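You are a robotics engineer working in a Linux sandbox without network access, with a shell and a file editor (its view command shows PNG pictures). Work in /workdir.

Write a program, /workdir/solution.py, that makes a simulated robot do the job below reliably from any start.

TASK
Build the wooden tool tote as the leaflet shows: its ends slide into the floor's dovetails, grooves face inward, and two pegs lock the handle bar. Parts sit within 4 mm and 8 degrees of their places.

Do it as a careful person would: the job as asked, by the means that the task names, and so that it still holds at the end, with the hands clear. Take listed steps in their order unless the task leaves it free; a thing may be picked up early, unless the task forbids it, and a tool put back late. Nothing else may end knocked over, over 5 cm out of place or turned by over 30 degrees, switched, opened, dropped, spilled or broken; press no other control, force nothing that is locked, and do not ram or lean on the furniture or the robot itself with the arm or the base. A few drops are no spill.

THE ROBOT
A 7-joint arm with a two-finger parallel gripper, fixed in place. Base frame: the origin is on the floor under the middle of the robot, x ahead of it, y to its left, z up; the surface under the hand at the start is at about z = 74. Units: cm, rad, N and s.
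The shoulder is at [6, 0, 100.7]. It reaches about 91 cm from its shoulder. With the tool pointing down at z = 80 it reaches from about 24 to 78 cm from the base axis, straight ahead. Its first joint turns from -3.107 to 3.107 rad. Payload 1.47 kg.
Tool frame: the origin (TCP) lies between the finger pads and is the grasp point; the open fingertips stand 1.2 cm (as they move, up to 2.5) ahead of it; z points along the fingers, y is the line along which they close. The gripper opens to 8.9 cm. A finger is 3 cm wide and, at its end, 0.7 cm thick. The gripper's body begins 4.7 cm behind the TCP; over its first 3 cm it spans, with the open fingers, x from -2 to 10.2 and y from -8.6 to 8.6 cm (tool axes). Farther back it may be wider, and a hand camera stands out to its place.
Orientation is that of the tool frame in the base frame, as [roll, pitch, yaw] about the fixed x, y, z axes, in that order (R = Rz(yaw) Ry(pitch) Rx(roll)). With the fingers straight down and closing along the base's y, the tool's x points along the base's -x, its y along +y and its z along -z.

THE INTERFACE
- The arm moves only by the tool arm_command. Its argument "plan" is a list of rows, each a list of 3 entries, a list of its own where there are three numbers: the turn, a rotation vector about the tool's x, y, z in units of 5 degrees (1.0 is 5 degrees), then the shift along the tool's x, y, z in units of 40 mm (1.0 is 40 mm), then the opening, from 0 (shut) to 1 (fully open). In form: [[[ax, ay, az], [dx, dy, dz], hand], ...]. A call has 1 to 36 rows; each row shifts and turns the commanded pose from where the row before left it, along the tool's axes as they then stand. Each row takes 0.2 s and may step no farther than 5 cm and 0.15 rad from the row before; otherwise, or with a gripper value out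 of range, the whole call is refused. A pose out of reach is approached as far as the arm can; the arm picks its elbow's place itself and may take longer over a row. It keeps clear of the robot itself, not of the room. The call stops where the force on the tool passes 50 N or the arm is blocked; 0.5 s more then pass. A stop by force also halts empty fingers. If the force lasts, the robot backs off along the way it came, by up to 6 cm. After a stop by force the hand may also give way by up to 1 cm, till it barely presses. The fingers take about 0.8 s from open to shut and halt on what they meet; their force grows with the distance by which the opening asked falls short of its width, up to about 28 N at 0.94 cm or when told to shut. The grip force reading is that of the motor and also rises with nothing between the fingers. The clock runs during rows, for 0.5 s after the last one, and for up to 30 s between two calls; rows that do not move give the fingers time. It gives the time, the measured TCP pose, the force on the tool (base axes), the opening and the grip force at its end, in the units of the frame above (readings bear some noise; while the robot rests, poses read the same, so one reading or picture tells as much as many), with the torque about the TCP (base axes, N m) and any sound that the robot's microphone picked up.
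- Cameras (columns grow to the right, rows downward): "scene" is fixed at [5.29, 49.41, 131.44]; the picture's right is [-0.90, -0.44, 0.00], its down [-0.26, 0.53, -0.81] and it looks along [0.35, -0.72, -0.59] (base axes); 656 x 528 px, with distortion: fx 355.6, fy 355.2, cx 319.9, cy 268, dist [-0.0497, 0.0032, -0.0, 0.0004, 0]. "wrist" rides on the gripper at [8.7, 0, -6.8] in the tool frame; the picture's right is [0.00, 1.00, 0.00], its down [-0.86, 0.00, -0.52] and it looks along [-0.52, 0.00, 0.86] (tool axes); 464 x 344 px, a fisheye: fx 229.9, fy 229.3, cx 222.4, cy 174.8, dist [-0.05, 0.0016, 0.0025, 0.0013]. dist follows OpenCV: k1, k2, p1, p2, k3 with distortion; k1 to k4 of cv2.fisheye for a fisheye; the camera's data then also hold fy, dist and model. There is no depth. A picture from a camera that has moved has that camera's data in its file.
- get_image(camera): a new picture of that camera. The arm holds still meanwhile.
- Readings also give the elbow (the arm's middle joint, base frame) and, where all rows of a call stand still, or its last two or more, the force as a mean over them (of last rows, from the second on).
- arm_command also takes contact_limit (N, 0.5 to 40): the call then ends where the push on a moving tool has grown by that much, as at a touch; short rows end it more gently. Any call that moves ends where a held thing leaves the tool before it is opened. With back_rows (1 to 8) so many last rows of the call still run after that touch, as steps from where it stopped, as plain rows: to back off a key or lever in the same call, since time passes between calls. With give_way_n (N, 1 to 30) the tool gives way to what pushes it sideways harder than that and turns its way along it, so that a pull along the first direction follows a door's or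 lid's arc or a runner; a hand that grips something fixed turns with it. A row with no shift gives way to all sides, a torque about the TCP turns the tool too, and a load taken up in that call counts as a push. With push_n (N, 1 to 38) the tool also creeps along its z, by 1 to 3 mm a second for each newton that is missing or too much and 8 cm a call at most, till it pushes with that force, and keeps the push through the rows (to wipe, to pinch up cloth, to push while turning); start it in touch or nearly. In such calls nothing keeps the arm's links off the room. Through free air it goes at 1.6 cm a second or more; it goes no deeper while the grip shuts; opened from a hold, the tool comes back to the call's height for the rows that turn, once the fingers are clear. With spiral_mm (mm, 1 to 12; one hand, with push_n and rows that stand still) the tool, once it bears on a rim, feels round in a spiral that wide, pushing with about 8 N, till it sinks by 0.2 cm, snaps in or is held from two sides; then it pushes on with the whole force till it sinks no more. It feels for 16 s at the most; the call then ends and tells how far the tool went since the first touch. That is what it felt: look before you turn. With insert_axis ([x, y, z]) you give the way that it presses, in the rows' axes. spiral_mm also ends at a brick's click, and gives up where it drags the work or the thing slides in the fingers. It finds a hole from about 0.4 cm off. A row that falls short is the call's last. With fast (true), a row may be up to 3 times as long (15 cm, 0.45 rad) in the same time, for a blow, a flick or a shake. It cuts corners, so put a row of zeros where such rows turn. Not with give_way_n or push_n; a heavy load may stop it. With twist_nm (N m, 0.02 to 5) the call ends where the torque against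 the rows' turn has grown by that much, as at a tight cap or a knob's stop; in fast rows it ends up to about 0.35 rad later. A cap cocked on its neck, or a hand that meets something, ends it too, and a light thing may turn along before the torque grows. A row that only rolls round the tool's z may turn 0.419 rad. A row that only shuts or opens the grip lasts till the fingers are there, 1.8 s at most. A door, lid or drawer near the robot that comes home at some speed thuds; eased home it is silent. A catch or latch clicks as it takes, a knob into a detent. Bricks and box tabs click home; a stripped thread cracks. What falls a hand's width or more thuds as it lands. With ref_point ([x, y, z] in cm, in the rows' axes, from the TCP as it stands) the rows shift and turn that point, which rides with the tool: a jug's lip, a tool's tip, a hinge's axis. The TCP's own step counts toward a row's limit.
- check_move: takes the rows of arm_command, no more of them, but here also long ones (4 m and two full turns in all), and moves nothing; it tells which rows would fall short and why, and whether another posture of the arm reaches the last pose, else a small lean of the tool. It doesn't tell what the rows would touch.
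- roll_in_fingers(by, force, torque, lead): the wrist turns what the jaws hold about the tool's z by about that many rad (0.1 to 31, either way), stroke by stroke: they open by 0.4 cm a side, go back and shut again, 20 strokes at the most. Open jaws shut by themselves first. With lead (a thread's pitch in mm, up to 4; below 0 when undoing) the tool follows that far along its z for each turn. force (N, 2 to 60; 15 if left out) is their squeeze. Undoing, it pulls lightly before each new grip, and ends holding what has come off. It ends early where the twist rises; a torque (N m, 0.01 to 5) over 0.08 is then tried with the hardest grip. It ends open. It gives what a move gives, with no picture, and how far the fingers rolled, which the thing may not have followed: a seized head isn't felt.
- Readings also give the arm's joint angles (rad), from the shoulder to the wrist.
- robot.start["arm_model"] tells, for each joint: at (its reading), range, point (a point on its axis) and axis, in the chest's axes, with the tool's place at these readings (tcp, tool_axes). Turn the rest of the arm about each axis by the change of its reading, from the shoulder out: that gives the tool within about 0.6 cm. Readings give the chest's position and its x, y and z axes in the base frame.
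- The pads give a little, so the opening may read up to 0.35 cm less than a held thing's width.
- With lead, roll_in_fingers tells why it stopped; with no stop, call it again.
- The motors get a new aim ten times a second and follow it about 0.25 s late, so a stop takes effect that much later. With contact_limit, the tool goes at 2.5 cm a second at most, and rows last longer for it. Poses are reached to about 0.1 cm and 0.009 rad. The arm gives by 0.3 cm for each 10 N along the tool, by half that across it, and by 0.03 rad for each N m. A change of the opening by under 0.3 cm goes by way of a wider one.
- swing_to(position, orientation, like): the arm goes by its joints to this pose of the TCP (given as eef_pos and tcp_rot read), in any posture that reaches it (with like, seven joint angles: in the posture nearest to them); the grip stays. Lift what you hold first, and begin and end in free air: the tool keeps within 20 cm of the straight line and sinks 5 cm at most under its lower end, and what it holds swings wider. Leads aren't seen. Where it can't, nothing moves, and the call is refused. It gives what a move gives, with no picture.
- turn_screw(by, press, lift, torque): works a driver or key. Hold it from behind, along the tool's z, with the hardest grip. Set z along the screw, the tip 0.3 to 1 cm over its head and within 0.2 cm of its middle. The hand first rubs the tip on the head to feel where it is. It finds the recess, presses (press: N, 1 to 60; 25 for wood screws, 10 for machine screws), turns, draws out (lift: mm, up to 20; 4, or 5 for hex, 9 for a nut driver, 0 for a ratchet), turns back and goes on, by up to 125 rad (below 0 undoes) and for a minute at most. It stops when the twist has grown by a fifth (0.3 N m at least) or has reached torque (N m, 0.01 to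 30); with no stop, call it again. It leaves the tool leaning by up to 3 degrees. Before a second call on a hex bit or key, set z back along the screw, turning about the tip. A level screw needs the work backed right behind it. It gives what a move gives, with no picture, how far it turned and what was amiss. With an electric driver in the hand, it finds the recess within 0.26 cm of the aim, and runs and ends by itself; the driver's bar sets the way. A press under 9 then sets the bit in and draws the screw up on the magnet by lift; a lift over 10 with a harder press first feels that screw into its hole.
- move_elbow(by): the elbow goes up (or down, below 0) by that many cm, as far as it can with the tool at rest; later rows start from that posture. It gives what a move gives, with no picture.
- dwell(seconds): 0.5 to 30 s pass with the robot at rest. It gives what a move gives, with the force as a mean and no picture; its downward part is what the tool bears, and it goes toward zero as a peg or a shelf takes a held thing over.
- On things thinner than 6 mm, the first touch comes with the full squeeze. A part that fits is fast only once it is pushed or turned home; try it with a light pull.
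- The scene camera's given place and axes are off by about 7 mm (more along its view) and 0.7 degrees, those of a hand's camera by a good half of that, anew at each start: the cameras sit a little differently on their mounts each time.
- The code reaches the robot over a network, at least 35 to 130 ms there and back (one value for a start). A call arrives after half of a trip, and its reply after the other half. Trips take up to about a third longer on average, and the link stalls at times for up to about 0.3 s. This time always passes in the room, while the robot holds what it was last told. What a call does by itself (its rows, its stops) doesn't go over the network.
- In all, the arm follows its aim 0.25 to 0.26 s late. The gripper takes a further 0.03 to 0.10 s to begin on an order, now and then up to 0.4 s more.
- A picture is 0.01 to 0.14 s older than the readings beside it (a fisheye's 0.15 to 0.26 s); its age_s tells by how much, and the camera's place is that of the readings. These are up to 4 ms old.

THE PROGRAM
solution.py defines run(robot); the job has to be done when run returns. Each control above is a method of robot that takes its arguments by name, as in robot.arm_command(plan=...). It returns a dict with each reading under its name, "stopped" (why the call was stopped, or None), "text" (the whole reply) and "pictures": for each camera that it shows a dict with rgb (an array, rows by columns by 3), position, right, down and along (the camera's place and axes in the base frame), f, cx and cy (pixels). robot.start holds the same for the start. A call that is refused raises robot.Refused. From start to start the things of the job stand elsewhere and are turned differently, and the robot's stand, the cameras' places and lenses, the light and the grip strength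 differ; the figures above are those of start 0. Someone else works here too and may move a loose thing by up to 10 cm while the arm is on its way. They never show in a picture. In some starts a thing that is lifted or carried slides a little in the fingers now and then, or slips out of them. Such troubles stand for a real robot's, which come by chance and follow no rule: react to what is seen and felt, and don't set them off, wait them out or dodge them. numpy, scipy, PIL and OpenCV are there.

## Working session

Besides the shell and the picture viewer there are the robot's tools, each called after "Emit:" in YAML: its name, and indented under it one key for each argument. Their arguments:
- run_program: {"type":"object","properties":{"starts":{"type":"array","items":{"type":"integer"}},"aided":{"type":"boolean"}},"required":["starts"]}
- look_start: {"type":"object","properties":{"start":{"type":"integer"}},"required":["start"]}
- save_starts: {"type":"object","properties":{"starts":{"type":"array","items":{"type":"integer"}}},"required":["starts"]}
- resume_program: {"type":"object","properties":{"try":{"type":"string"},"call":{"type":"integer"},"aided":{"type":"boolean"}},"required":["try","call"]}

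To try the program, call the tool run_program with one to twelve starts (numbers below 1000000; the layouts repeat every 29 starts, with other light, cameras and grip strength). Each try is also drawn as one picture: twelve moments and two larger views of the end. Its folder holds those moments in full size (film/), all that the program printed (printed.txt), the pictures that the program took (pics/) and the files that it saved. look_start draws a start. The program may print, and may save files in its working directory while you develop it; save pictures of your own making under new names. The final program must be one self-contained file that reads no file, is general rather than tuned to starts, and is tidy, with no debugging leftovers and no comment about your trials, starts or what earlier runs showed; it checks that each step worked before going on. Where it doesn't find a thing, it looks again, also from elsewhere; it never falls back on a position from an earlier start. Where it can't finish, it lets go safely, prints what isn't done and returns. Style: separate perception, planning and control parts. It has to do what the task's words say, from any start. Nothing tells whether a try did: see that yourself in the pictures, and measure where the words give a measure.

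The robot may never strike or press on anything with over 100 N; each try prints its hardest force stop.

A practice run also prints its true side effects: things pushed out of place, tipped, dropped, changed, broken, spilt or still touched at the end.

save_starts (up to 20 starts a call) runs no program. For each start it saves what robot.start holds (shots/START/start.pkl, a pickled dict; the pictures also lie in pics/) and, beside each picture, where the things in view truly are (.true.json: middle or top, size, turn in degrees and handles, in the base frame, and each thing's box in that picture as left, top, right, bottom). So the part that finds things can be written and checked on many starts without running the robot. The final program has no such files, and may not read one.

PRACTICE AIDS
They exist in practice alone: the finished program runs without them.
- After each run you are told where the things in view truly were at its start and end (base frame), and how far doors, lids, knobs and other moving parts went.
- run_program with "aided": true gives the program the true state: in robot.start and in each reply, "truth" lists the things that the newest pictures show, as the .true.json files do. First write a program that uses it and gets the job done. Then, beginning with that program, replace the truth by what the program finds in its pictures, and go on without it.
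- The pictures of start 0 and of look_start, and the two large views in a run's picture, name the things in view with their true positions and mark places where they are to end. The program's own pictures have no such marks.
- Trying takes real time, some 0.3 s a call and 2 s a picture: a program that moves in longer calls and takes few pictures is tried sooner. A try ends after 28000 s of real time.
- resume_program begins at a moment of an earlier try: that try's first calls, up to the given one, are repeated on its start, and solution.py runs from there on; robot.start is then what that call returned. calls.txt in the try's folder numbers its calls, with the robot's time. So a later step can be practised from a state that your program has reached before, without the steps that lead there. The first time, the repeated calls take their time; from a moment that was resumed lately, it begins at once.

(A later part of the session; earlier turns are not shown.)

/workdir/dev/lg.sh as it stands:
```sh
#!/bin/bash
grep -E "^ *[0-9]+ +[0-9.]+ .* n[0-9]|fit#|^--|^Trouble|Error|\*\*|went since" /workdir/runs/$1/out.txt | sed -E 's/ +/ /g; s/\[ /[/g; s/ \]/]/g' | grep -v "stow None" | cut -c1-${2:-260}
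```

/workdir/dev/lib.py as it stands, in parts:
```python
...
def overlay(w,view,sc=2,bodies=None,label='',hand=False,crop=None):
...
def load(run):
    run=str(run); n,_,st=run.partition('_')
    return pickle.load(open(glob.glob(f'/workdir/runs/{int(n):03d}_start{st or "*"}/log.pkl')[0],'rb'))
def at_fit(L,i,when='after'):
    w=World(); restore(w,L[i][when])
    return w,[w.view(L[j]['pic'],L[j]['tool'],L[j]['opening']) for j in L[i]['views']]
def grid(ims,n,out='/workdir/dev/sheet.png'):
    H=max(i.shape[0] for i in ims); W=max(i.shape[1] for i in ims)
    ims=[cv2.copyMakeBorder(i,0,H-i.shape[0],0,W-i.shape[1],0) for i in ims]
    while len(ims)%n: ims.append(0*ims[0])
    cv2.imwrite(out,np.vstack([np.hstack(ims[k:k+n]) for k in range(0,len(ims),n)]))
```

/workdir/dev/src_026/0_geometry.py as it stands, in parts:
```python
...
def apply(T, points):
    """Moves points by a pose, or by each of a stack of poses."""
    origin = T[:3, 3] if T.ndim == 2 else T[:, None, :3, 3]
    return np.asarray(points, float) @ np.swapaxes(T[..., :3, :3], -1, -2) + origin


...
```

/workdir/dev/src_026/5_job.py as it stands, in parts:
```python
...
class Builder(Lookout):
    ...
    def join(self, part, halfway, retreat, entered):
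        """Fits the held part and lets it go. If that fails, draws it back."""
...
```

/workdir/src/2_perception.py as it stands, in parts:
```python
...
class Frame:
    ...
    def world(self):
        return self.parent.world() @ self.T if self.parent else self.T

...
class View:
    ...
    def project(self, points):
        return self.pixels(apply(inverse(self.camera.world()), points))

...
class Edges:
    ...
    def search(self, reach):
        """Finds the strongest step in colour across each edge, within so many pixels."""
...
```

Emit:
run_program:
  starts: [100,101,102,103,104,105,106,107,108,109,110,111]

```text
start 100: the program ran to its end; ended at 771 s after 267 calls; force stops 0; side effects: none; picture: runs/026_start100/film.png
truly, at the start (base frame, cm): tote end middle [19.4, 47.7, 82.4], turned -45.0 degrees; tote side middle [48.8, 10.6, 78.8], turned -45.0 degrees; oak peg middle [60.5, 25.1, 78.1], turned -45.0 degrees; tote end middle [14.6, 52.5, 82.4], turned 135.0 degrees; tote side middle [53.2, 15.0, 78.8], turned 135.0 degrees; oak peg middle [64.7, 20.9, 78.1], turned -45.0 degrees; tote divider middle [9.9, 57.3, 78.0], turned -45.0 degrees; tote divider middle [28.6, 60.5, 78.0], turned -45.0 degrees; tote divider middle [23.3, 65.8, 78.0], turned -45.0 degrees; oak handle bar middle [46.9, 46.9, 77.4], turned -45.0 degrees; tote floor middle [38.5, 38.5, 76.1], turned -45.0 degrees; tote board middle [38.5, 38.5, 75.8], turned -45.0 degrees
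truly, at the end (base frame, cm): tote end middle [46.8, 30.6, 83.4], turned -44.0 degrees; tote side middle [34.6, 34.6, 79.1], turned -44.0 degrees; oak peg middle [47.9, 29.7, 88.2], turned -44.0 degrees; tote end middle [30.3, 46.6, 83.4], turned 135.0 degrees; tote side middle [42.6, 42.6, 79.1], turned 136.0 degrees; oak peg middle [29.4, 47.4, 88.2], turned -45.0 degrees; tote divider middle [34.7, 42.5, 79.8], turned -45.0 degrees; tote divider middle [42.6, 34.8, 79.8], turned -45.0 degrees; tote divider middle [38.6, 38.7, 79.8], turned -45.0 degrees; oak handle bar middle [38.6, 38.5, 87.9], turned -44.0 degrees; tote floor middle [38.6, 38.6, 76.1], turned -45.0 degrees; tote board middle [38.5, 38.5, 75.8], turned -45.0 degrees; tote leaflet middle [61.8, 54.4, 87.3], turned -46.0 degrees
Trouble with the second end: it slipped in the fingers.
** search#40 second end True mid [-16.831  -6.97    7.25 ] up [-0. -0.  1.] head 180 s0.96 b264  12s
The tote is built.

start 101: the program ran to its end; ended at 686 s after 243 calls; force stops 0; side effects: none; picture: runs/026_start101/film.png
truly, at the start (base frame, cm): tote end middle [15.9, 51.3, 82.4], turned -45.0 degrees; tote side middle [45.3, 14.1, 78.8], turned -45.0 degrees; oak peg middle [56.9, 28.6, 78.1], turned -45.0 degrees; tote end middle [11.1, 56.1, 82.4], turned 135.0 degrees; tote side middle [49.6, 18.5, 78.8], turned 135.0 degrees; oak peg middle [61.2, 24.4, 78.1], turned -45.0 degrees; tote divider middle [6.4, 60.8, 78.0], turned -45.0 degrees; tote divider middle [25.1, 64.0, 78.0], turned -45.0 degrees; tote divider middle [19.8, 69.3, 78.0], turned -45.0 degrees; oak handle bar middle [43.3, 50.4, 77.4], turned -45.0 degrees; tote floor middle [35.0, 42.1, 76.1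], turned -45.0 degrees
truly, at the end (base frame, cm): tote end middle [43.3, 34.0, 83.4], turned -45.0 degrees; tote side middle [31.1, 38.1, 79.1], turned -45.0 degrees; oak peg middle [44.1, 33.1, 88.2], turned -45.0 degrees; tote end middle [26.9, 50.2, 83.4], turned 135.0 degrees; tote side middle [39.1, 46.2, 79.1], turned 135.0 degrees; oak peg middle [25.8, 51.1, 88.2], turned -45.0 degrees; tote divider middle [31.2, 46.1, 79.8], turned -45.0 degrees; tote divider middle [39.0, 38.3, 79.8], turned -45.0 degrees; tote divider middle [35.1, 42.2, 79.8], turned -45.0 degrees; oak handle bar middle [35.0, 42.1, 87.9], turned -45.0 degrees; tote floor middle [35.0, 42.1, 76.1], turned -45.0 degrees; tote board middle [35.0, 42.1, 75.8], turned -45.0 degrees; tote leaflet middle [58.5, 62.1, 87.3], turned -52.0 degrees
The tote is built.

start 102: the program ran to its end; ended at 714 s after 249 calls; force stops 0; side effects: none; picture: runs/026_start102/film.png
truly, at the start (base frame, cm): tote end middle [42.5, 35.0, 82.4], turned -90.0 degrees; tote side middle [37.0, -12.0, 78.8], turned -90.0 degrees; oak peg middle [55.5, -10.0, 78.1], turned -90.0 degrees; tote end middle [42.5, 41.8, 82.4], turned 90.0 degrees; tote side middle [43.2, -12.0, 78.8], turned 90.0 degrees; oak peg middle [55.5, -16.0, 78.1], turned -90.0 degrees; tote divider middle [42.5, 48.5, 78.0], turned -90.0 degrees; tote divider middle [58.0, 37.5, 78.0], turned -90.0 degrees; tote divider middle [58.0, 45.0, 78.0], turned -90.0 degrees; oak handle bar middle [61.3, 15.0, 77.4], turned -90.0 degrees
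truly, at the end (base frame, cm): tote end middle [49.5, 3.5, 83.4], turned -90.0 degrees; tote side middle [43.9, 15.1, 79.1], turned -90.0 degrees; oak peg middle [49.5, 2.3, 88.2], turned -90.0 degrees; tote end middle [49.6, 26.6, 83.4], turned 90.0 degrees; tote side middle [55.3, 15.1, 79.1], turned 90.0 degrees; oak peg middle [49.7, 27.8, 88.2], turned -90.0 degrees; tote divider middle [49.5, 20.6, 79.8], turned -90.0 degrees; tote divider middle [49.6, 9.6, 79.8], turned -90.0 degrees; tote divider middle [49.6, 15.1, 79.8], turned -90.0 degrees; oak handle bar middle [49.6, 15.1, 87.9], turned -90.0 degrees; tote floor middle [49.5, 15.0, 76.1], turned -90.0 degrees; tote board middle [49.5, 15.0, 75.8], turned -90.0 degrees; tote leaflet middle [80.1, 13.4, 87.3], turned -88.0 degrees
The tote is built.

start 103: the program ran to its end; ended at 803 s after 273 calls; force stops 0; side effects: none; picture: runs/026_start103/film.png
truly, at the start (base frame, cm): tote end middle [37.5, 25.0, 82.4], turned -90.0 degrees; tote side middle [32.0, -22.0, 78.8], turned -90.0 degrees; oak peg middle [50.5, -20.0, 78.1], turned -90.0 degrees; tote end middle [37.5, 31.8, 82.4], turned 90.0 degrees; tote side middle [38.2, -22.0, 78.8], turned 90.0 degrees; oak peg middle [50.5, -26.0, 78.1], turned -90.0 degrees; tote divider middle [37.5, 38.5, 78.0], turned -90.0 degrees; tote divider middle [53.0, 27.5, 78.0], turned -90.0 degrees; tote divider middle [53.0, 35.0, 78.0], turned -90.0 degrees; oak handle bar middle [59.3, -5.6, 76.2], turned 90.0 degrees; tote floor middle [44.5, 5.0, 76.1], turned -90.0 degrees; tote board middle [44.5, 5.0, 75.8], turned -90.0 degrees; tote leaflet middle [72.8, 4.0, 87.3], turned -93.0 degrees
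truly, at the end (base frame, cm): tote end middle [44.7, -6.5, 83.4], turned -90.0 degrees; tote side middle [39.0, 5.0, 79.1], turned -90.0 degrees; oak peg middle [44.7, -7.9, 88.2], turned -88.0 degrees; tote end middle [44.6, 16.5, 83.4], turned 90.0 degrees; tote side middle [50.3, 5.1, 79.1], turned 90.0 degrees; oak peg middle [44.8, 17.9, 88.2], turned -90.0 degrees; tote divider middle [44.7, 10.6, 79.8], turned -90.0 degrees; tote divider middle [44.7, -0.5, 79.8], turned -90.0 degrees; tote divider middle [44.7, 5.0, 79.8], turned -90.0 degrees; oak handle bar middle [44.7, 5.0, 87.9], turned 90.0 degrees; tote floor middle [44.5, 5.0, 76.1], turned -90.0 degrees; tote board middle [44.5, 5.0, 75.8], turned -90.0 degrees; tote leaflet middle [72.8, 4.0, 87.3], turned -93.0 degrees
** search#21 handle bar True mid [10.609 14.783  1.   ] up [-0. -0. -1.] head 0 s0.96 b394  38s
The tote is built.

start 104: the program ran to its end; ended at 736 s after 250 calls; force stops 0; side effects: none; picture: runs/026_start104/film.png
truly, at the start (base frame, cm): tote end middle [8.8, 58.3, 82.4], turned -45.0 degrees; tote side middle [38.2, 21.2, 78.8], turned -45.0 degrees; oak peg middle [49.9, 35.7, 78.1], turned -45.0 degrees; tote end middle [4.0, 63.1, 82.4], turned 135.0 degrees; tote side middle [42.6, 25.6, 78.8], turned 135.0 degrees; oak peg middle [54.1, 31.5, 78.1], turned -45.0 degrees; tote divider middle [-0.7, 67.9, 78.0], turned -45.0 degrees; tote divider middle [18.0, 71.1, 78.0], turned -45.0 degrees; tote divider middle [12.7, 76.4, 78.0], turned -45.0 degrees; oak handle bar middle [36.3, 57.5, 77.4], turned -45.0 degrees
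truly, at the end (base frame, cm): tote end middle [36.2, 41.0, 83.4], turned -45.0 degrees; tote side middle [23.9, 45.1, 79.1], turned -44.0 degrees; oak peg middle [37.0, 40.0, 88.2], turned -46.0 degrees; tote end middle [19.7, 57.2, 83.4], turned 135.0 degrees; tote side middle [31.9, 53.2, 79.1], turned 136.0 degrees; oak peg middle [18.7, 58.1, 88.2], turned -45.0 degrees; tote divider middle [23.9, 53.0, 79.8], turned -45.0 degrees; tote divider middle [31.8, 45.3, 79.8], turned -45.0 degrees; tote divider middle [27.9, 49.1, 79.8], turned -45.0 degrees; oak handle bar middle [27.9, 49.1, 87.9], turned -45.0 degrees; tote floor middle [28.0, 49.1, 76.1], turned -45.0 degrees; tote board middle [27.9, 49.1, 75.8], turned -45.0 degrees; tote leaflet middle [46.3, 71.8, 87.3], turned -47.0 degrees
The tote is built.

start 105: the program ran to its end; ended at 822 s after 268 calls; force stops 0; side effects: none; picture: runs/026_start105/film.png
truly, at the start (base frame, cm): tote end middle [19.4, 40.7, 82.4], turned -45.0 degrees; tote side middle [48.8, 3.5, 78.8], turned -45.0 degrees; oak peg middle [60.5, 18.0, 78.1], turned -45.0 degrees; tote end middle [14.6, 45.5, 82.4], turned 135.0 degrees; tote side middle [53.2, 7.9, 78.8], turned 135.0 degrees; oak peg middle [64.7, 13.8, 78.1], turned -45.0 degrees; tote divider middle [9.9, 50.2, 78.0], turned -45.0 degrees; tote divider middle [28.6, 53.4, 78.0], turned -45.0 degrees; tote divider middle [23.3, 58.7, 78.0], turned -45.0 degrees; oak handle bar middle [46.9, 39.8, 77.4], turned -45.0 degrees; tote floor middle [38.5, 31.5, 76.1], turned -45.0 degrees; tote board middle [38.5, 31.5, 75.8], turned -45.0 degrees
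truly, at the end (base frame, cm): tote end middle [46.9, 23.4, 83.4], turned -44.0 degrees; tote side middle [34.6, 27.5, 79.1], turned -44.0 degrees; oak peg middle [47.9, 22.6, 88.2], turned -45.0 degrees; tote end middle [30.4, 39.6, 83.4], turned 135.0 degrees; tote side middle [42.6, 35.6, 79.1], turned 136.0 degrees; oak peg middle [29.4, 40.4, 88.2], turned -43.0 degrees; tote divider middle [34.7, 35.4, 79.8], turned -45.0 degrees; tote divider middle [42.5, 27.6, 79.8], turned -45.0 degrees; tote divider middle [38.6, 31.5, 79.8], turned -45.0 degrees; oak handle bar middle [38.6, 31.5, 87.9], turned -44.0 degrees; tote floor middle [38.6, 31.4, 76.1], turned -45.0 degrees; tote board middle [38.5, 31.5, 75.8], turned -45.0 degrees; tote leaflet middle [64.2, 45.8, 87.3], turned -43.0 degrees
Trouble with the first peg: it slipped in the fingers.
** search#127 first peg True mid [15.815  6.943  2.485] up [-0. -0.  1.] head 0 s0.92 b32  15s
The tote is built.

start 106: the program ran to its end; ended at 800 s after 263 calls; force stops 0; side effects: none; picture: runs/026_start106/film.png
truly, at the start (base frame, cm): tote end middle [19.4, 47.7, 82.4], turned -45.0 degrees; tote side middle [48.8, 10.6, 78.8], turned -45.0 degrees; oak peg middle [60.5, 25.1, 78.1], turned -45.0 degrees; tote end middle [14.6, 52.5, 82.4], turned 135.0 degrees; tote side middle [53.2, 15.0, 78.8], turned 135.0 degrees; oak peg middle [64.7, 20.9, 78.1], turned -45.0 degrees; tote divider middle [9.9, 57.3, 78.0], turned -45.0 degrees; tote divider middle [28.6, 60.5, 78.0], turned -45.0 degrees; tote divider middle [23.3, 65.8, 78.0], turned -45.0 degrees; oak handle bar middle [61.2, 36.6, 76.2], turned -46.0 degrees; tote floor middle [38.5, 38.5, 76.1], turned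 -45.0 degrees; tote board middle [38.5, 38.5, 75.8], turned -45.0 degrees
truly, at the end (base frame, cm): tote end middle [46.7, 30.5, 83.4], turned -45.0 degrees; tote side middle [34.6, 34.6, 79.1], turned -45.0 degrees; oak peg middle [47.6, 29.6, 88.2], turned -45.0 degrees; tote end middle [30.4, 46.7, 83.4], turned 135.0 degrees; tote side middle [42.6, 42.6, 79.1], turned 135.0 degrees; oak peg middle [29.5, 47.6, 88.2], turned -42.0 degrees; tote divider middle [34.7, 42.5, 79.8], turned -45.0 degrees; tote divider middle [42.5, 34.7, 79.8], turned -45.0 degrees; tote divider middle [38.6, 38.6, 79.8], turned -45.0 degrees; oak handle bar middle [38.6, 38.6, 87.9], turned -45.0 degrees; tote floor middle [38.6, 38.6, 76.1], turned -45.0 degrees; tote board middle [38.5, 38.5, 75.8], turned -45.0 degrees; tote leaflet middle [61.6, 59.1, 87.3], turned -45.0 degrees
** search#21 handle bar True mid [17.45 14.7   1.  ] up [ 0. -0.  1.] head 179 s0.96 b256  35s
Trouble with the second end: it slipped in the fingers.
** search#38 second end True mid [-23.236  -6.674   7.249] up [ 0. -0.  1.] head -179 s0.93 b222  12s
The tote is built.

start 107: the program ran to its end; ended at 1187 s after 390 calls; force stops 0; side effects: none; picture: runs/026_start107/film.png
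truly, at the start (base frame, cm): tote end middle [26.5, 47.7, 82.4], turned -45.0 degrees; tote side middle [55.9, 10.6, 78.8], turned -45.0 degrees; oak peg middle [67.5, 25.1, 78.1], turned -45.0 degrees; tote end middle [21.7, 52.5, 82.4], turned 135.0 degrees; tote side middle [60.2, 15.0, 78.8], turned 135.0 degrees; oak peg middle [71.8, 20.9, 78.1], turned -45.0 degrees; tote divider middle [17.0, 57.3, 78.0], turned -45.0 degrees; tote divider middle [35.7, 60.5, 78.0], turned -45.0 degrees; tote divider middle [30.4, 65.8, 78.0], turned -45.0 degrees; oak handle bar middle [36.1, 30.3, 76.2], turned -34.0 degrees; tote floor middle [45.6, 38.5, 76.1], turned -45.0 degrees
truly, at the end (base frame, cm): tote end middle [53.8, 30.4, 83.4], turned -45.0 degrees; tote side middle [41.6, 34.5, 79.1], turned -44.0 degrees; oak peg middle [54.8, 29.5, 88.2], turned -44.0 degrees; tote end middle [37.4, 46.6, 83.4], turned 135.0 degrees; tote side middle [49.6, 42.5, 79.1], turned 136.0 degrees; oak peg middle [36.4, 47.4, 88.2], turned -47.0 degrees; tote divider middle [41.8, 42.3, 79.8], turned -45.0 degrees; tote divider middle [49.6, 34.6, 79.8], turned -45.0 degrees; tote divider middle [45.7, 38.5, 79.8], turned -45.0 degrees; oak handle bar middle [45.6, 38.4, 87.9], turned -44.0 degrees; tote floor middle [45.6, 38.6, 76.1], turned -45.0 degrees; tote board middle [45.6, 38.5, 75.8], turned -45.0 degrees; tote leaflet middle [66.5, 62.3, 87.3], turned -39.0 degrees
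** search#21 handle bar True mid [ -0.886 -12.635   1.   ] up [-0.  0.  1.] head -169 s0.97 b706  42s
Trouble with the second peg: it is not in its hole.
** search#156 second peg True mid [-15.855  -2.864   0.98 ] up [ 1.  0. -0.] head -98 s0.77 b16  14s
** search#163 second peg True mid [-15.403  -3.471   1.011] up [-0.979 -0.196  0.055] head -163 s0.82 b38  14s
Trouble with the second peg: there is no way to grip the second peg.
Trouble with the second peg: there is no way to grip the second peg.
The tote is built.

start 108: the program ran to its end; ended at 713 s after 246 calls; force stops 0; side effects: none; picture: runs/026_start108/film.png
truly, at the start (base frame, cm): tote end middle [12.4, 54.8, 82.4], turned -45.0 degrees; tote side middle [41.7, 17.7, 78.8], turned -45.0 degrees; oak peg middle [53.4, 32.2, 78.1], turned -45.0 degrees; tote end middle [7.6, 59.6, 82.4], turned 135.0 degrees; tote side middle [46.1, 22.1, 78.8], turned 135.0 degrees; oak peg middle [57.6, 27.9, 78.1], turned -45.0 degrees; tote divider middle [2.8, 64.3, 78.0], turned -45.0 degrees; tote divider middle [21.6, 67.5, 78.0], turned -45.0 degrees; tote divider middle [16.3, 72.8, 78.0], turned -45.0 degrees; oak handle bar middle [39.8, 54.0, 77.4], turned -45.0 degrees; tote floor middle [31.5, 45.6, 76.1], turned -45.0 degrees; tote board middle [31.5, 45.6, 75.8], turned -45.0 degrees
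truly, at the end (base frame, cm): tote end middle [39.8, 37.6, 83.4], turned -45.0 degrees; tote side middle [27.6, 41.8, 79.1], turned -45.0 degrees; oak peg middle [40.7, 36.7, 88.2], turned -45.0 degrees; tote end middle [23.4, 53.9, 83.4], turned 135.0 degrees; tote side middle [35.6, 49.8, 79.1], turned 135.0 degrees; oak peg middle [22.5, 54.7, 88.2], turned -45.0 degrees; tote divider middle [27.6, 49.6, 79.8], turned -45.0 degrees; tote divider middle [35.5, 41.8, 79.8], turned -45.0 degrees; tote divider middle [31.6, 45.7, 79.8], turned -45.0 degrees; oak handle bar middle [31.6, 45.8, 87.9], turned -45.0 degrees; tote floor middle [31.5, 45.6, 76.1], turned -45.0 degrees; tote board middle [31.5, 45.6, 75.8], turned -45.0 degrees; tote leaflet middle [49.4, 71.2, 87.3], turned -42.0 degrees
The tote is built.

start 109: the program ran to its end; ended at 721 s after 248 calls; force stops 0; side effects: none; picture: runs/026_start109/film.png
truly, at the start (base frame, cm): tote end middle [15.9, 44.2, 82.4], turned -45.0 degrees; tote side middle [45.3, 7.1, 78.8], turned -45.0 degrees; oak peg middle [56.9, 21.6, 78.1], turned -45.0 degrees; tote end middle [11.1, 49.0, 82.4], turned 135.0 degrees; tote side middle [49.6, 11.5, 78.8], turned 135.0 degrees; oak peg middle [61.2, 17.3, 78.1], turned -45.0 degrees; tote divider middle [6.4, 53.7, 78.0], turned -45.0 degrees; tote divider middle [25.1, 56.9, 78.0], turned -45.0 degrees; tote divider middle [19.8, 62.2, 78.0], turned -45.0 degrees; oak handle bar middle [43.3, 43.3, 77.4], turned -45.0 degrees; tote floor middle [35.0, 35.0, 76.1], turned -45.0 degrees; tote board middle [35.0, 35.0, 75.8], turned -45.0 degrees
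truly, at the end (base frame, cm): tote end middle [43.2, 26.8, 83.4], turned -45.0 degrees; tote side middle [31.1, 31.0, 79.1], turned -45.0 degrees; oak peg middle [44.2, 26.0, 88.2], turned -45.0 degrees; tote end middle [27.0, 43.1, 83.4], turned 135.0 degrees; tote side middle [39.1, 39.0, 79.1], turned 135.0 degrees; oak peg middle [26.0, 44.0, 88.3], turned -45.0 degrees; tote divider middle [31.2, 38.9, 79.8], turned -45.0 degrees; tote divider middle [39.0, 31.1, 79.8], turned -45.0 degrees; tote divider middle [35.1, 35.0, 79.8], turned -45.0 degrees; oak handle bar middle [35.0, 35.0, 87.9], turned -45.0 degrees; tote floor middle [35.0, 35.0, 76.1], turned -45.0 degrees; tote board middle [35.0, 35.0, 75.8], turned -45.0 degrees; tote leaflet middle [55.8, 55.1, 87.3], turned -44.0 degrees
The tote is built.

start 110: the program ran to its end; ended at 728 s after 246 calls; force stops 0; side effects: none; picture: runs/026_start110/film.png
truly, at the start (base frame, cm): tote end middle [19.4, 47.7, 82.4], turned -45.0 degrees; tote side middle [48.8, 10.6, 78.8], turned -45.0 degrees; oak peg middle [60.5, 25.1, 78.1], turned -45.0 degrees; tote end middle [14.6, 52.5, 82.4], turned 135.0 degrees; tote side middle [53.2, 15.0, 78.8], turned 135.0 degrees; oak peg middle [64.7, 20.9, 78.1], turned -45.0 degrees; tote divider middle [9.9, 57.3, 78.0], turned -45.0 degrees; tote divider middle [28.6, 60.5, 78.0], turned -45.0 degrees; tote divider middle [23.3, 65.8, 78.0], turned -45.0 degrees; oak handle bar middle [46.9, 46.9, 77.4], turned -45.0 degrees; tote floor middle [38.5, 38.5, 76.1], turned -45.0 degrees; tote board middle [38.5, 38.5, 75.8], turned -45.0 degrees; tote leaflet middle [63.0, 56.1, 87.3], turned -51.0 degrees
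truly, at the end (base frame, cm): tote end middle [46.7, 30.4, 83.4], turned -45.0 degrees; tote side middle [34.5, 34.5, 79.1], turned -45.0 degrees; oak peg middle [47.6, 29.5, 88.2], turned -44.0 degrees; tote end middle [30.4, 46.7, 83.4], turned 135.0 degrees; tote side middle [42.5, 42.6, 79.1], turned 135.0 degrees; oak peg middle [29.4, 47.5, 88.2], turned -45.0 degrees; tote divider middle [34.6, 42.5, 79.8], turned -45.0 degrees; tote divider middle [42.5, 34.7, 79.8], turned -45.0 degrees; tote divider middle [38.5, 38.6, 79.8], turned -45.0 degrees; oak handle bar middle [38.5, 38.6, 87.9], turned -45.0 degrees; tote floor middle [38.6, 38.6, 76.1], turned -45.0 degrees; tote board middle [38.5, 38.5, 75.8], turned -45.0 degrees; tote leaflet middle [63.0, 56.1, 87.3], turned -51.0 degrees
The tote is built.

start 111: the program ran to its end; ended at 709 s after 248 calls; force stops 0; side effects: none; picture: runs/026_start111/film.png
truly, at the start (base frame, cm): tote end middle [23.0, 44.2, 82.4], turned -45.0 degrees; tote side middle [52.3, 7.1, 78.8], turned -45.0 degrees; oak peg middle [64.0, 21.6, 78.1], turned -45.0 degrees; tote end middle [18.2, 49.0, 82.4], turned 135.0 degrees; tote side middle [56.7, 11.5, 78.8], turned 135.0 degrees; oak peg middle [68.2, 17.3, 78.1], turned -45.0 degrees; tote divider middle [13.4, 53.7, 78.0], turned -45.0 degrees; tote divider middle [32.2, 56.9, 78.0], turned -45.0 degrees; tote divider middle [26.9, 62.2, 78.0], turned -45.0 degrees; oak handle bar middle [50.4, 43.3, 77.4], turned -45.0 degrees
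truly, at the end (base frame, cm): tote end middle [50.2, 26.9, 83.4], turned -45.0 degrees; tote side middle [38.0, 31.1, 79.1], turned -45.0 degrees; oak peg middle [51.1, 25.9, 88.2], turned -43.0 degrees; tote end middle [33.9, 43.2, 83.4], turned 135.0 degrees; tote side middle [46.0, 39.1, 79.1], turned 135.0 degrees; oak peg middle [32.9, 44.0, 88.2], turned -45.0 degrees; tote divider middle [38.2, 39.0, 79.8], turned -45.0 degrees; tote divider middle [46.0, 31.2, 79.8], turned -45.0 degrees; tote divider middle [42.1, 35.1, 79.8], turned -45.0 degrees; oak handle bar middle [42.0, 35.0, 87.9], turned -45.0 degrees; tote floor middle [42.1, 35.0, 76.1], turned -45.0 degrees; tote board middle [42.1, 35.0, 75.8], turned -45.0 degrees; tote leaflet middle [64.6, 49.9, 87.3], turned -45.0 degrees
The tote is built.
```

```bash
cd /workdir; for d in runs/026_*; do echo -n "$(basename $d) "; grep "\*\* review" $d/out.txt | python3 -c "
import sys,re,numpy as np
o=[]
for l in sys.stdin:
    v=np.array(re.search(r'\[(.*?)\]',l)[1].split(),float); o.append('%5.2f,%5.2f'%tuple(v[:2]))
print(' | '.join(o[i] for i in (0,1,2,3,7,8,9)))"; done; dev/lg.sh 026_start107 200 | sed -n '/choose second peg/,$p' | head -90
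```

```text
026_start100 -0.01, 0.20 |  0.02,-0.11 | -0.06, 0.11 |  0.03,-0.04 |  0.12, 0.01 |  0.06, 0.27 |  0.17,-0.30
026_start101  0.03, 0.11 | -0.01,-0.01 | -0.04, 0.11 |  0.02,-0.02 |  0.01,-0.01 | -0.07, 0.06 |  0.00,-0.18
026_start102  0.02, 0.00 | -0.05, 0.10 | -0.09, 0.12 | -0.06,-0.01 |  0.01, 0.09 | -0.08,-0.04 |  0.08, 0.13
026_start103  0.06, 0.14 | -0.04, 0.14 | -0.12, 0.20 | -0.04, 0.08 |  0.01, 0.23 |  0.07, 0.15 |  0.00, 0.24
026_start104  0.10, 0.08 | -0.01,-0.17 | -0.17, 0.00 |  0.03,-0.12 |  0.03,-0.13 |  0.05,-0.11 | -0.02,-0.23
026_start105  0.11, 0.18 |  0.00,-0.03 | -0.05, 0.14 |  0.02,-0.00 |  0.08, 0.06 |  0.05, 0.25 |  0.07,-0.18
026_start106  0.05, 0.07 | -0.05, 0.02 | -0.09, 0.12 | -0.00, 0.00 |  0.02, 0.03 | -0.03, 0.03 |  0.05,-0.08
026_start107  0.07, 0.05 | -0.00,-0.17 |  0.00, 0.01 |  0.03,-0.10 |  0.12,-0.09 |  0.10, 0.08 |  0.12,-0.31
026_start108  0.04, 0.18 | -0.04, 0.15 |  0.02, 0.21 | -0.02, 0.08 |  0.02, 0.17 | -0.04, 0.16 |  0.07, 0.04
026_start109  0.05,-0.05 |  0.09, 0.07 | -0.03, 0.09 |  0.09,-0.06 |  0.03,-0.02 |  0.07,-0.00 |  0.01,-0.06
026_start110  0.04,-0.01 | -0.02,-0.05 | -0.16, 0.05 |  0.01,-0.08 |  0.03,-0.04 | -0.05, 0.01 |  0.13,-0.14
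026_start111  0.04,-0.04 | -0.04,-0.02 | -0.10, 0.05 | -0.04,-0.09 | -0.01,-0.12 | -0.02,-0.16 |  0.00,-0.21
** choose second peg exact None checks 0 0.1s
** choose second peg stow w1.2 (31.0 5.7 5.3 f90 t-0,-15) -> (25.0 5.7 5.4 f90 t-0,-15) checks 1 0.4s
232 708.5 hover<approach n12 at [31.01 5.66 10.2] e[0.01 -0.04 -0.11 | -0 2 4] F [-0.2 0.8 -0.4] M [0.03 -0.01 0.03] w 2.48 
 fit#138 inspect kit[-0.01 0.00 0.01 | -0 -0 -2] second peg [-0.00 0.05 -0.00 | 0 -0 8] s0.84 b19 floor s0.90 fit s0.89
234 712.4 pick<stow n15 at [30.86 5.67 5.23] e[-0.13 -0.04 -0.07 | -0 2 -0] F [-0.3 -0.3 -0.5] M [0.01 -0.01 0.02] w 2.48 co=5 
235 713.4 set_opening<grip n1 at [30.94 5.65 5.28] e[-0.04 -0.06 -0.02 | -0 -0 -1] F [2.2 -2. 1.] M [-0.04 -0.06 0.01] w 1.20 
236 716.5 carry<stow n12 at [30.92 5.71 9.91] e[-0.07 0.00 0.11 | -0 2 -0] F [-1. 0.6 0.3] M [0.04 0.02 -0.01] w 1.20 co=8 
237 720.4 carry<stow n10 at [24.9 5.55 9.98] e[-0.10 -0.06 0.05 | -2 2 0] F [-1.1 -0.1 -1.] M [0.02 0.01 0.02] w 1.20 co=4 
238 723.0 carry<stow n10 at [24.98 5.53 8.22] e[-0.02 -0.08 0.04 | -2 4 1] F [-0.7 -0.7 0.6] M [-0.01 0.02 -0.01] w 1.20 co=4 
 fit#141 check_hold kit[0.01 -0.02 0.02 | -0 -0 1] grip[0.05 -0.00 -0.01 | 0 -0 0] second peg [-6.02 -0.12 2.91 | -2 5 0] s0.69 b6 floor s0.91 fit s0.96
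 ** refit second peg [0.20 0.00 -0.18 | -0 157 -0] s0.83 b21 1.8s
 ** slide second peg TAKEN 
241 729.6 slide<stow n30 at [24.88 5.45 7.27] e[-0.13 0.02 2.08 | 2 -1 -1] F [-0.8 -0.1 0.9] M [-0.01 -0.01 0.01] w 1.20 co=4.0 stopped in row 18: TOUCH 
242 747.0 feel_round<slide n1 at [24.59 5.59 7.23] e[-0.42 0.15 -0.04 | 0 -5 -14] F [2.4 1.1 0.4] M [-0.01 0.08 -0.] w 1.20 pu=3 sp=3.0 in=[-0.11, 0.0, 0.99] {'the tool went since the first touch': [-
243 748.8 slide<stow n19 at [24.5 5.6 7.25] e[-0.50 0.17 2.06 | -3 1 13] F [2.3 0.4 2.9] M [0.01 -0.09 0.03] w 1.20 co=4.0 stopped in row 6: TOUCH 
244 765.6 feel_round<slide n1 at [23.8 5.61 7.18] e[-0.78 0.02 -0.05 | -7 5 25] F [0.1 -2.3 4.2] M [-0.08 -0.07 0.] w 1.20 pu=3 sp=3.0 in=[-0.11, -0.01, 0.99] {'the tool went since the first touch': [
245 768.0 slide<stow n28 at [23.85 5.63 7.2] e[-1.15 0.19 2.01 | 0 6 13] F [0.1 -1.2 2.5] M [-0.07 0. -0.03] w 1.20 co=4.0 stopped in row 9: TOUCH 
246 784.6 feel_round<slide n1 at [23.5 4.72 4.95] e[-0.34 -0.88 -2.22 | -12 18 -12] F [0. -0.3 0.8] M [-0.01 -0. -0.01] w 1.20 pu=3 sp=3.0 in=[-0.1, -0.0, 1.0] stopped in row 1: it sank and bears agai
247 786.0 slide<stow n22 at [23.56 4.73 4.97] e[-1.44 -0.70 -0.22 | -18 18 -4] F [-0.8 -1.7 0.2] M [-0.01 -0.01 0.03] w 1.20 co=4.0 stopped in row 4: TOUCH 
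248 788.5 let_go<stow n8 at [23.6 4.69 10.08] e[-0.04 -0.06 0.12 | 0 1 -2] F [0.2 -0.8 0.4] M [0.01 -0.01 -0.02] w 2.52 
 fit#143 inspect kit[0.01 0.04 0.00 | -0 -0 -0] second peg [-7.44 -0.33 -0.00 | -0 0 -14] s0.65 b2 floor s0.90 fit s0.95
** choose second peg exact w1.2 (23.5 5.7 6.5 f89 t-0,0) -> (-12.9 -0.2 18.1 f90 t-0,0) checks 1 0.5s
251 792.4 hover<approach n11 at [23.48 5.78 9.55] e[-0.07 0.11 0.09 | 4 -1 -1] F [-0.1 0.1 0.1] M [-0.01 -0.01 0.01] w 2.52 
 fit#145 inspect kit[0.01 -0.00 -0.01 | 0 0 0] second peg [-7.45 -0.28 -0.00 | -0 -0 -14] s0.64 b2 floor s0.91 fit s0.92
253 795.6 pick<advance n11 at [23.51 5.68 6.37] e[-0.03 -0.03 -0.09 | 4 -1 -1] F [0.8 0.5 -0.] M [-0.04 0.01 0.03] w 2.52 co=5 
254 796.8 set_opening<grip n1 at [23.56 5.73 6.44] e[0.02 0.02 -0.02 | 4 -1 -1] F [-1.1 0.2 0.5] M [0.01 -0.01 0.03] w 1.20 
255 800.2 carry<advance n12 at [23.53 5.69 11.19] e[-0.01 -0.03 -0.02 | 5 -1 -1] F [-0.3 0.4 0.] M [0. -0.01 0.] w 1.20 co=8 
256 807.7 carry<advance n36 at [12.4 9.64 11.14] e[18.52 0.14 -0.07 | -1 -7 -9] F [0.3 0.7 0.3] M [0. -0.03 -0.01] w 1.20 co=4 stopped in row 19: TOUCH 
257 809.1 back_off<carry n4 at [13.7 9.55 11.07] e[0.05 0.05 -0.14 | -3 1 -2] F [0.1 -1. -0.3] M [0.01 -0.01 -0.01] w 1.20 
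 fit#148 check_hold kit[-0.01 -0.04 -0.01 | 0 -0 0] grip[-0.01 0.00 -0.01 | -0 -4 -0] second peg [-17.29 3.55 4.65 | -5 1 -12] s0.59 b-3 floor s0.88 fit s0.94
 ** refit second peg [-0.10 -0.00 0.26 | -0 -83 -0] s0.73 b9 1.4s
 ** slide second peg TAKEN 
261 814.9 carry<advance n8 at [13.61 9.52 13.9] e[-0.06 -0.04 -0.01 | 0 0 -1] F [0.4 -1.1 -0.5] M [0.01 -0. 0.01] w 1.20 co=8 
262 829.4 carry<advance n36 at [-15.94 9.36 17.57] e[0.06 -0.14 -0.17 | 2 -3 -4] F [-0.4 0.4 -0.2] M [-0.04 0.01 0.01] w 1.20 co=4 
263 836.6 carry<advance n18 at [-14.56 -0.26 23.22] e[-0.11 -0.14 -0.26 | 4 -4 5] F [-0. 0.1 -0.9] M [-0.03 0.03 -0.04] w 1.20 co=4 
264 839.6 carry<advance n12 at [-14.5 -0.21 21.27] e[-0.04 -0.09 -0.21 | 4 -4 5] F [-0.8 -0.3 0.2] M [0.04 0.01 0.01] w 1.20 co=4 
 fit#151 check_hold kit[-0.00 0.02 -0.01 | -0 -0 0] grip[-0.13 -0.01 0.24 | 0 -87 -0] second peg [-1.67 -0.30 4.56 | 3 -3 4] s0.10 b-40 floor s0.73 fit s0.96 LOW second peg 0.10 -40
 ** refit second peg [0.10 -0.02 0.73 | 0 177 -0] s0.71 b9 1.5s
 ** slide second peg TAKEN 
267 846.5 fit_from_above<join n20 at [-12.9 -0.14 21.3] e[-0.11 -0.10 -0.10 | 2 -3 2] F [-0.7 1.1 0.1] M [-0.01 0.02 0.01] w 1.20 co=4 
268 851.3 slide<fit_from_above n21 at [-12.95 -0.02 18.84] e[-0.16 0.01 -0.21 | 2 -3 0] F [-0.8 0. 0.2] M [-0.04 -0.04 0.03] w 1.20 co=4.0 
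269 853.1 let_go<join n5 at [-12.82 -0.12 20.92] e[-0.02 -0.08 -0.13 | 2 -3 2] F [-0.1 -0.4 0.] M [-0. -0.03 0.] w 2.53 
270 854.8 press_peg<join n5 at [-13.09 -0.18 20.84] e[0.03 0.04 -0.05 | -0 1 -2] F [-0.4 0. -0.5] M [0. 0.01 -0.01] w 0.00 
271 860.4 press_peg<join n25 at [-13.17 -0.15 17.1] e[-0.06 0.07 -0.09 | -0 1 -2] F [-0.7 0.3 0.8] M [0.01 0.04 -0.03] w 0.00 co=8 
272 862.1 press_peg<join n6 at [-13.25 -0.1 20.69] e[-0.14 0.12 -0.20 | -0 1 -2] F [1.2 0.6 0.3] M [0.02 -0.01 -0.03] w 3.01 
Trouble with the second peg: it is not in its hole.
274 865.7 hover<look_from n14 at [-2.08 -2.28 22.84] e[-0.13 -0.08 -0.16 | -1 -1 -3] F [-0.7 -1. -1.6] M [-0.01 -0.01 0.01] w 3.01 
277 868.7 hover<look_from n11 at [-13.01 -7.14 22.84] e[-0.05 0.06 -0.16 | 4 -1 -3] F [0.5 0.1 -0.] M [-0.01 0.04 0.02] w 3.01 
280 871.7 hover<look_from n11 at [-24.01 -2.09 22.88] e[-0.06 0.10 -0.12 | 1 3 0] F [1.3 1.4 0.2] M [0.02 0.01 0.01] w 3.01 
 fit#155 take_stock kit[-0.03 -0.01 -0.01 | -0 0 -1] floor s0.94 fit s0.94
** search#156 second peg True mid [-15.855 -2.864 0.98] up [1. 0. -0.] head -98 s0.77 b16 14s
** choose second peg exact None checks 0 0.0s
** choose second peg exact None checks 0 0.0s
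** choose second peg exact None checks 0 0.0s
** choose second peg exact None checks 0 0.0s
283 893.4 hover<approach n10 at [-19.44 -1.01 6.13] e[-0.02 0.22 0.18 | -4 -2 -0] F [-0.1 -0.4 -0.1] M [0.01 -0.05 -0.04] w 0.02 
 fit#158 inspect kit[0.02 0.01 0.02 | 0 0 0] second peg [-2.87 -0.32 -9.42 |1101 -1275 1101] s0.78 b17 floor s0.94 fit s0.96
285 896.3 push<stow n10 at [-17.9 -0.51 3.48] e[0.04 -0.29 -0.17 | 5 0 -5] F [0.1 0.8 0.3] M [0.01 -0.02 -0.01] w 0.02 co=3 
286 899.0 push<stow n9 at [-16.78 -2.37 3.68] e[-0.27 0.06 0.03 | 4 2 3] F [-1.1 -0.8 2.3] M [-0.01 0.04 0.04] w 0.02 co=6 stopped in row 9: TOUCH 
287 900.2 back_off<push n3 at [-17.21 -1.5 3.48] e[-0.07 -0.05 -0.17 | 4 -0 -3] F [0.1 0.2 0.4] M [0.01 0. 0.] w 0.02 
288 902.2 push<stow n7 at [-17.25 -1.44 6.51] e[-0.11 0.00 -0.14 | 4 2 -3] F [0.4 -0.4 -0.1] M [-0.04 0.01 0.02] w 0.02 
290 908.3 hover<look_from n27 at [-3.61 -7.04 22.91] e[-0.00 -0.01 -0.09 | 4 3 -4] F [0.1 0.1 0.2] M [-0. 0. 0.01] w 0.02 
293 911.4 hover<look_from n11 at [-14.67 -12. 22.68] e[-0.07 0.03 -0.32 | 2 -2 -2] F [-0.4 0.8 -0.] M [0.01 0.02 0.] w 0.02 
296 914.4 hover<look_from n11 at [-25.59 -6.99 23.15] e[0.01 0.04 0.15 | 1 -2 1] F [0.1 -0.4 0.3] M [-0.01 -0.04 0.01] w 0.02 
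 fit#162 take_stock kit[-0.02 0.03 0.00 | -0 -0 1] floor s0.87 fit s0.95
** search#163 second peg True mid [-15.403 -3.471 1.011] up [-0.979 -0.196 0.055] head -163 s0.82 b38 14s
** choose second peg exact None checks 0 0.0s
** choose second peg exact None checks 0 0.0s
** choose second peg exact None checks 0 0.0s
** choose second peg exact None checks 0 0.0s
Trouble with the second peg: there is no way to grip the second peg.
299 938.3 hover<look_from n22 at [-4.24 -5.59 22.93] e[0.17 -0.12 -0.07 | -2 -3 3] F [0.6 -0.3 0.1] M [-0.01 -0.04 -0.02] w 0.02 
302 941.3 hover<look_from n11 at [-15.46 -10.49 23.03] e[-0.05 -0.02 0.03 | -0 3 -1] F [-1.3 0.1 0.4] M [-0.04 0.02 0.02] w 0.02 
305 944.3 hover<look_from n11 at [-26.4 -5.48 23.16] e[0.00 -0.00 0.16 | 4 -1 3] F [-0. -0.1 -0.5] M [0.03 -0. -0.02] w 0.02 
 fit#167 take_stock kit[-0.00 -0.00 -0.00 | -0 -0 -0] floor s0.89 fit s0.95
** choose second peg exact None checks 0 0.0s
** choose second peg exact None checks 0 0.0s
** choose second peg exact None checks 0 0.0s
** choose second peg exact None checks 0 0.0s
Trouble with the second peg: there is no way to grip the second peg.
308 952.8 hover<look_from n22 at [-4.54 -5.29 22.9] e[-0.07 0.14 -0.10 | 2 2 -6] F [-0.7 0.6 0.2] M [-0.02 -0.02 -0.01] w 0.02 
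311 955.8 hover<look_from n11 at [-15.57 -10.3 23.15] e[-0.10 0.12 0.15 | -0 2 3] F [-0.5 -0.5 -0.1] M [-0.01 0.03 0.] w 0.02 
314 959.6 hover<look_from n11 at [-26.45 -5.56 22.99] e[0.02 -0.14 -0.01 | -2 1 1] F [0.1 0.4 -0.] M [0.01 0.02 0.04] w 0.02 
 fit#171 take_stock kit[0.01 -0.01 -0.02 | -0 -0 -0] floor s0.89 fit s0.96
** choose second peg exact None checks 0 0.0s
** choose second peg stow w5.0 (-16.1 -3.3 3.3 f182 t3,34) -> (-3.8 -11.7 2.9 f225 t0,45) checks 1 0.4s
** choose second peg stow w2.4 (-1.1 -12.9 3.1 f135 t0,-45) -> (28.5 6.0 5.7 f180 t0,45) checks 1 0.9s
318 969.3 hover<approach n32 at [-17.73 -3.39 5.86] e[0.02 -0.19 0.05 | -3 1 -4] F [0.3 -0.4 0.7] M [-0.01 -0.03 -0.01] w 6.27 
 fit#173 inspect kit[0.02 0.00 0.02 | 0 0 1] second peg [-2.73 -0.89 -9.88 |1076 1314 -1355] s0.70 b8 floor s0.93 fit s0.97
320 972.5 pick<stow n11 at [-16.03 -3.18 3.01] e[0.07 0.09 -0.08 | -3 2 5] F [-0.9 -0.1 -0.2] M [0.04 0.01 -0.01] w 6.27 co=5 
```

```bash
cd /workdir/dev; cat > zoom.py <<'E'
from lib import *
import sys
L=load(sys.argv[1]); name=sys.argv[2]; ims=[]; R0=int(sys.argv[4]) if len(sys.argv)>4 else 70
for a in sys.argv[3].split(','):
    i=int(a.rstrip('b')); w,V=at_fit(L,i,'before' if a.endswith('b') else 'after'); p=w.parts[name]; w.missing.discard(p)
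    for v in V[-2:]:
        w.tool.T=v.tool; c=v.project(apply(p.world(),p.shape.middle)[None])[0]; R=R0 if v.fisheye else R0//2
        x0,y0=int(np.clip(c[0]-R,0,v.size[0]-2*R)),int(np.clip(c[1]-R,0,v.size[1]-2*R))
        ims.append(overlay(w,v,220/R,[p],label=a,crop=(x0,x0+2*R,y0,y0+2*R)))
grid(ims,4)
E
python3 zoom.py 26_107 "second peg" 138,141,143,145,148,151,125
```

```text
(no output)
```

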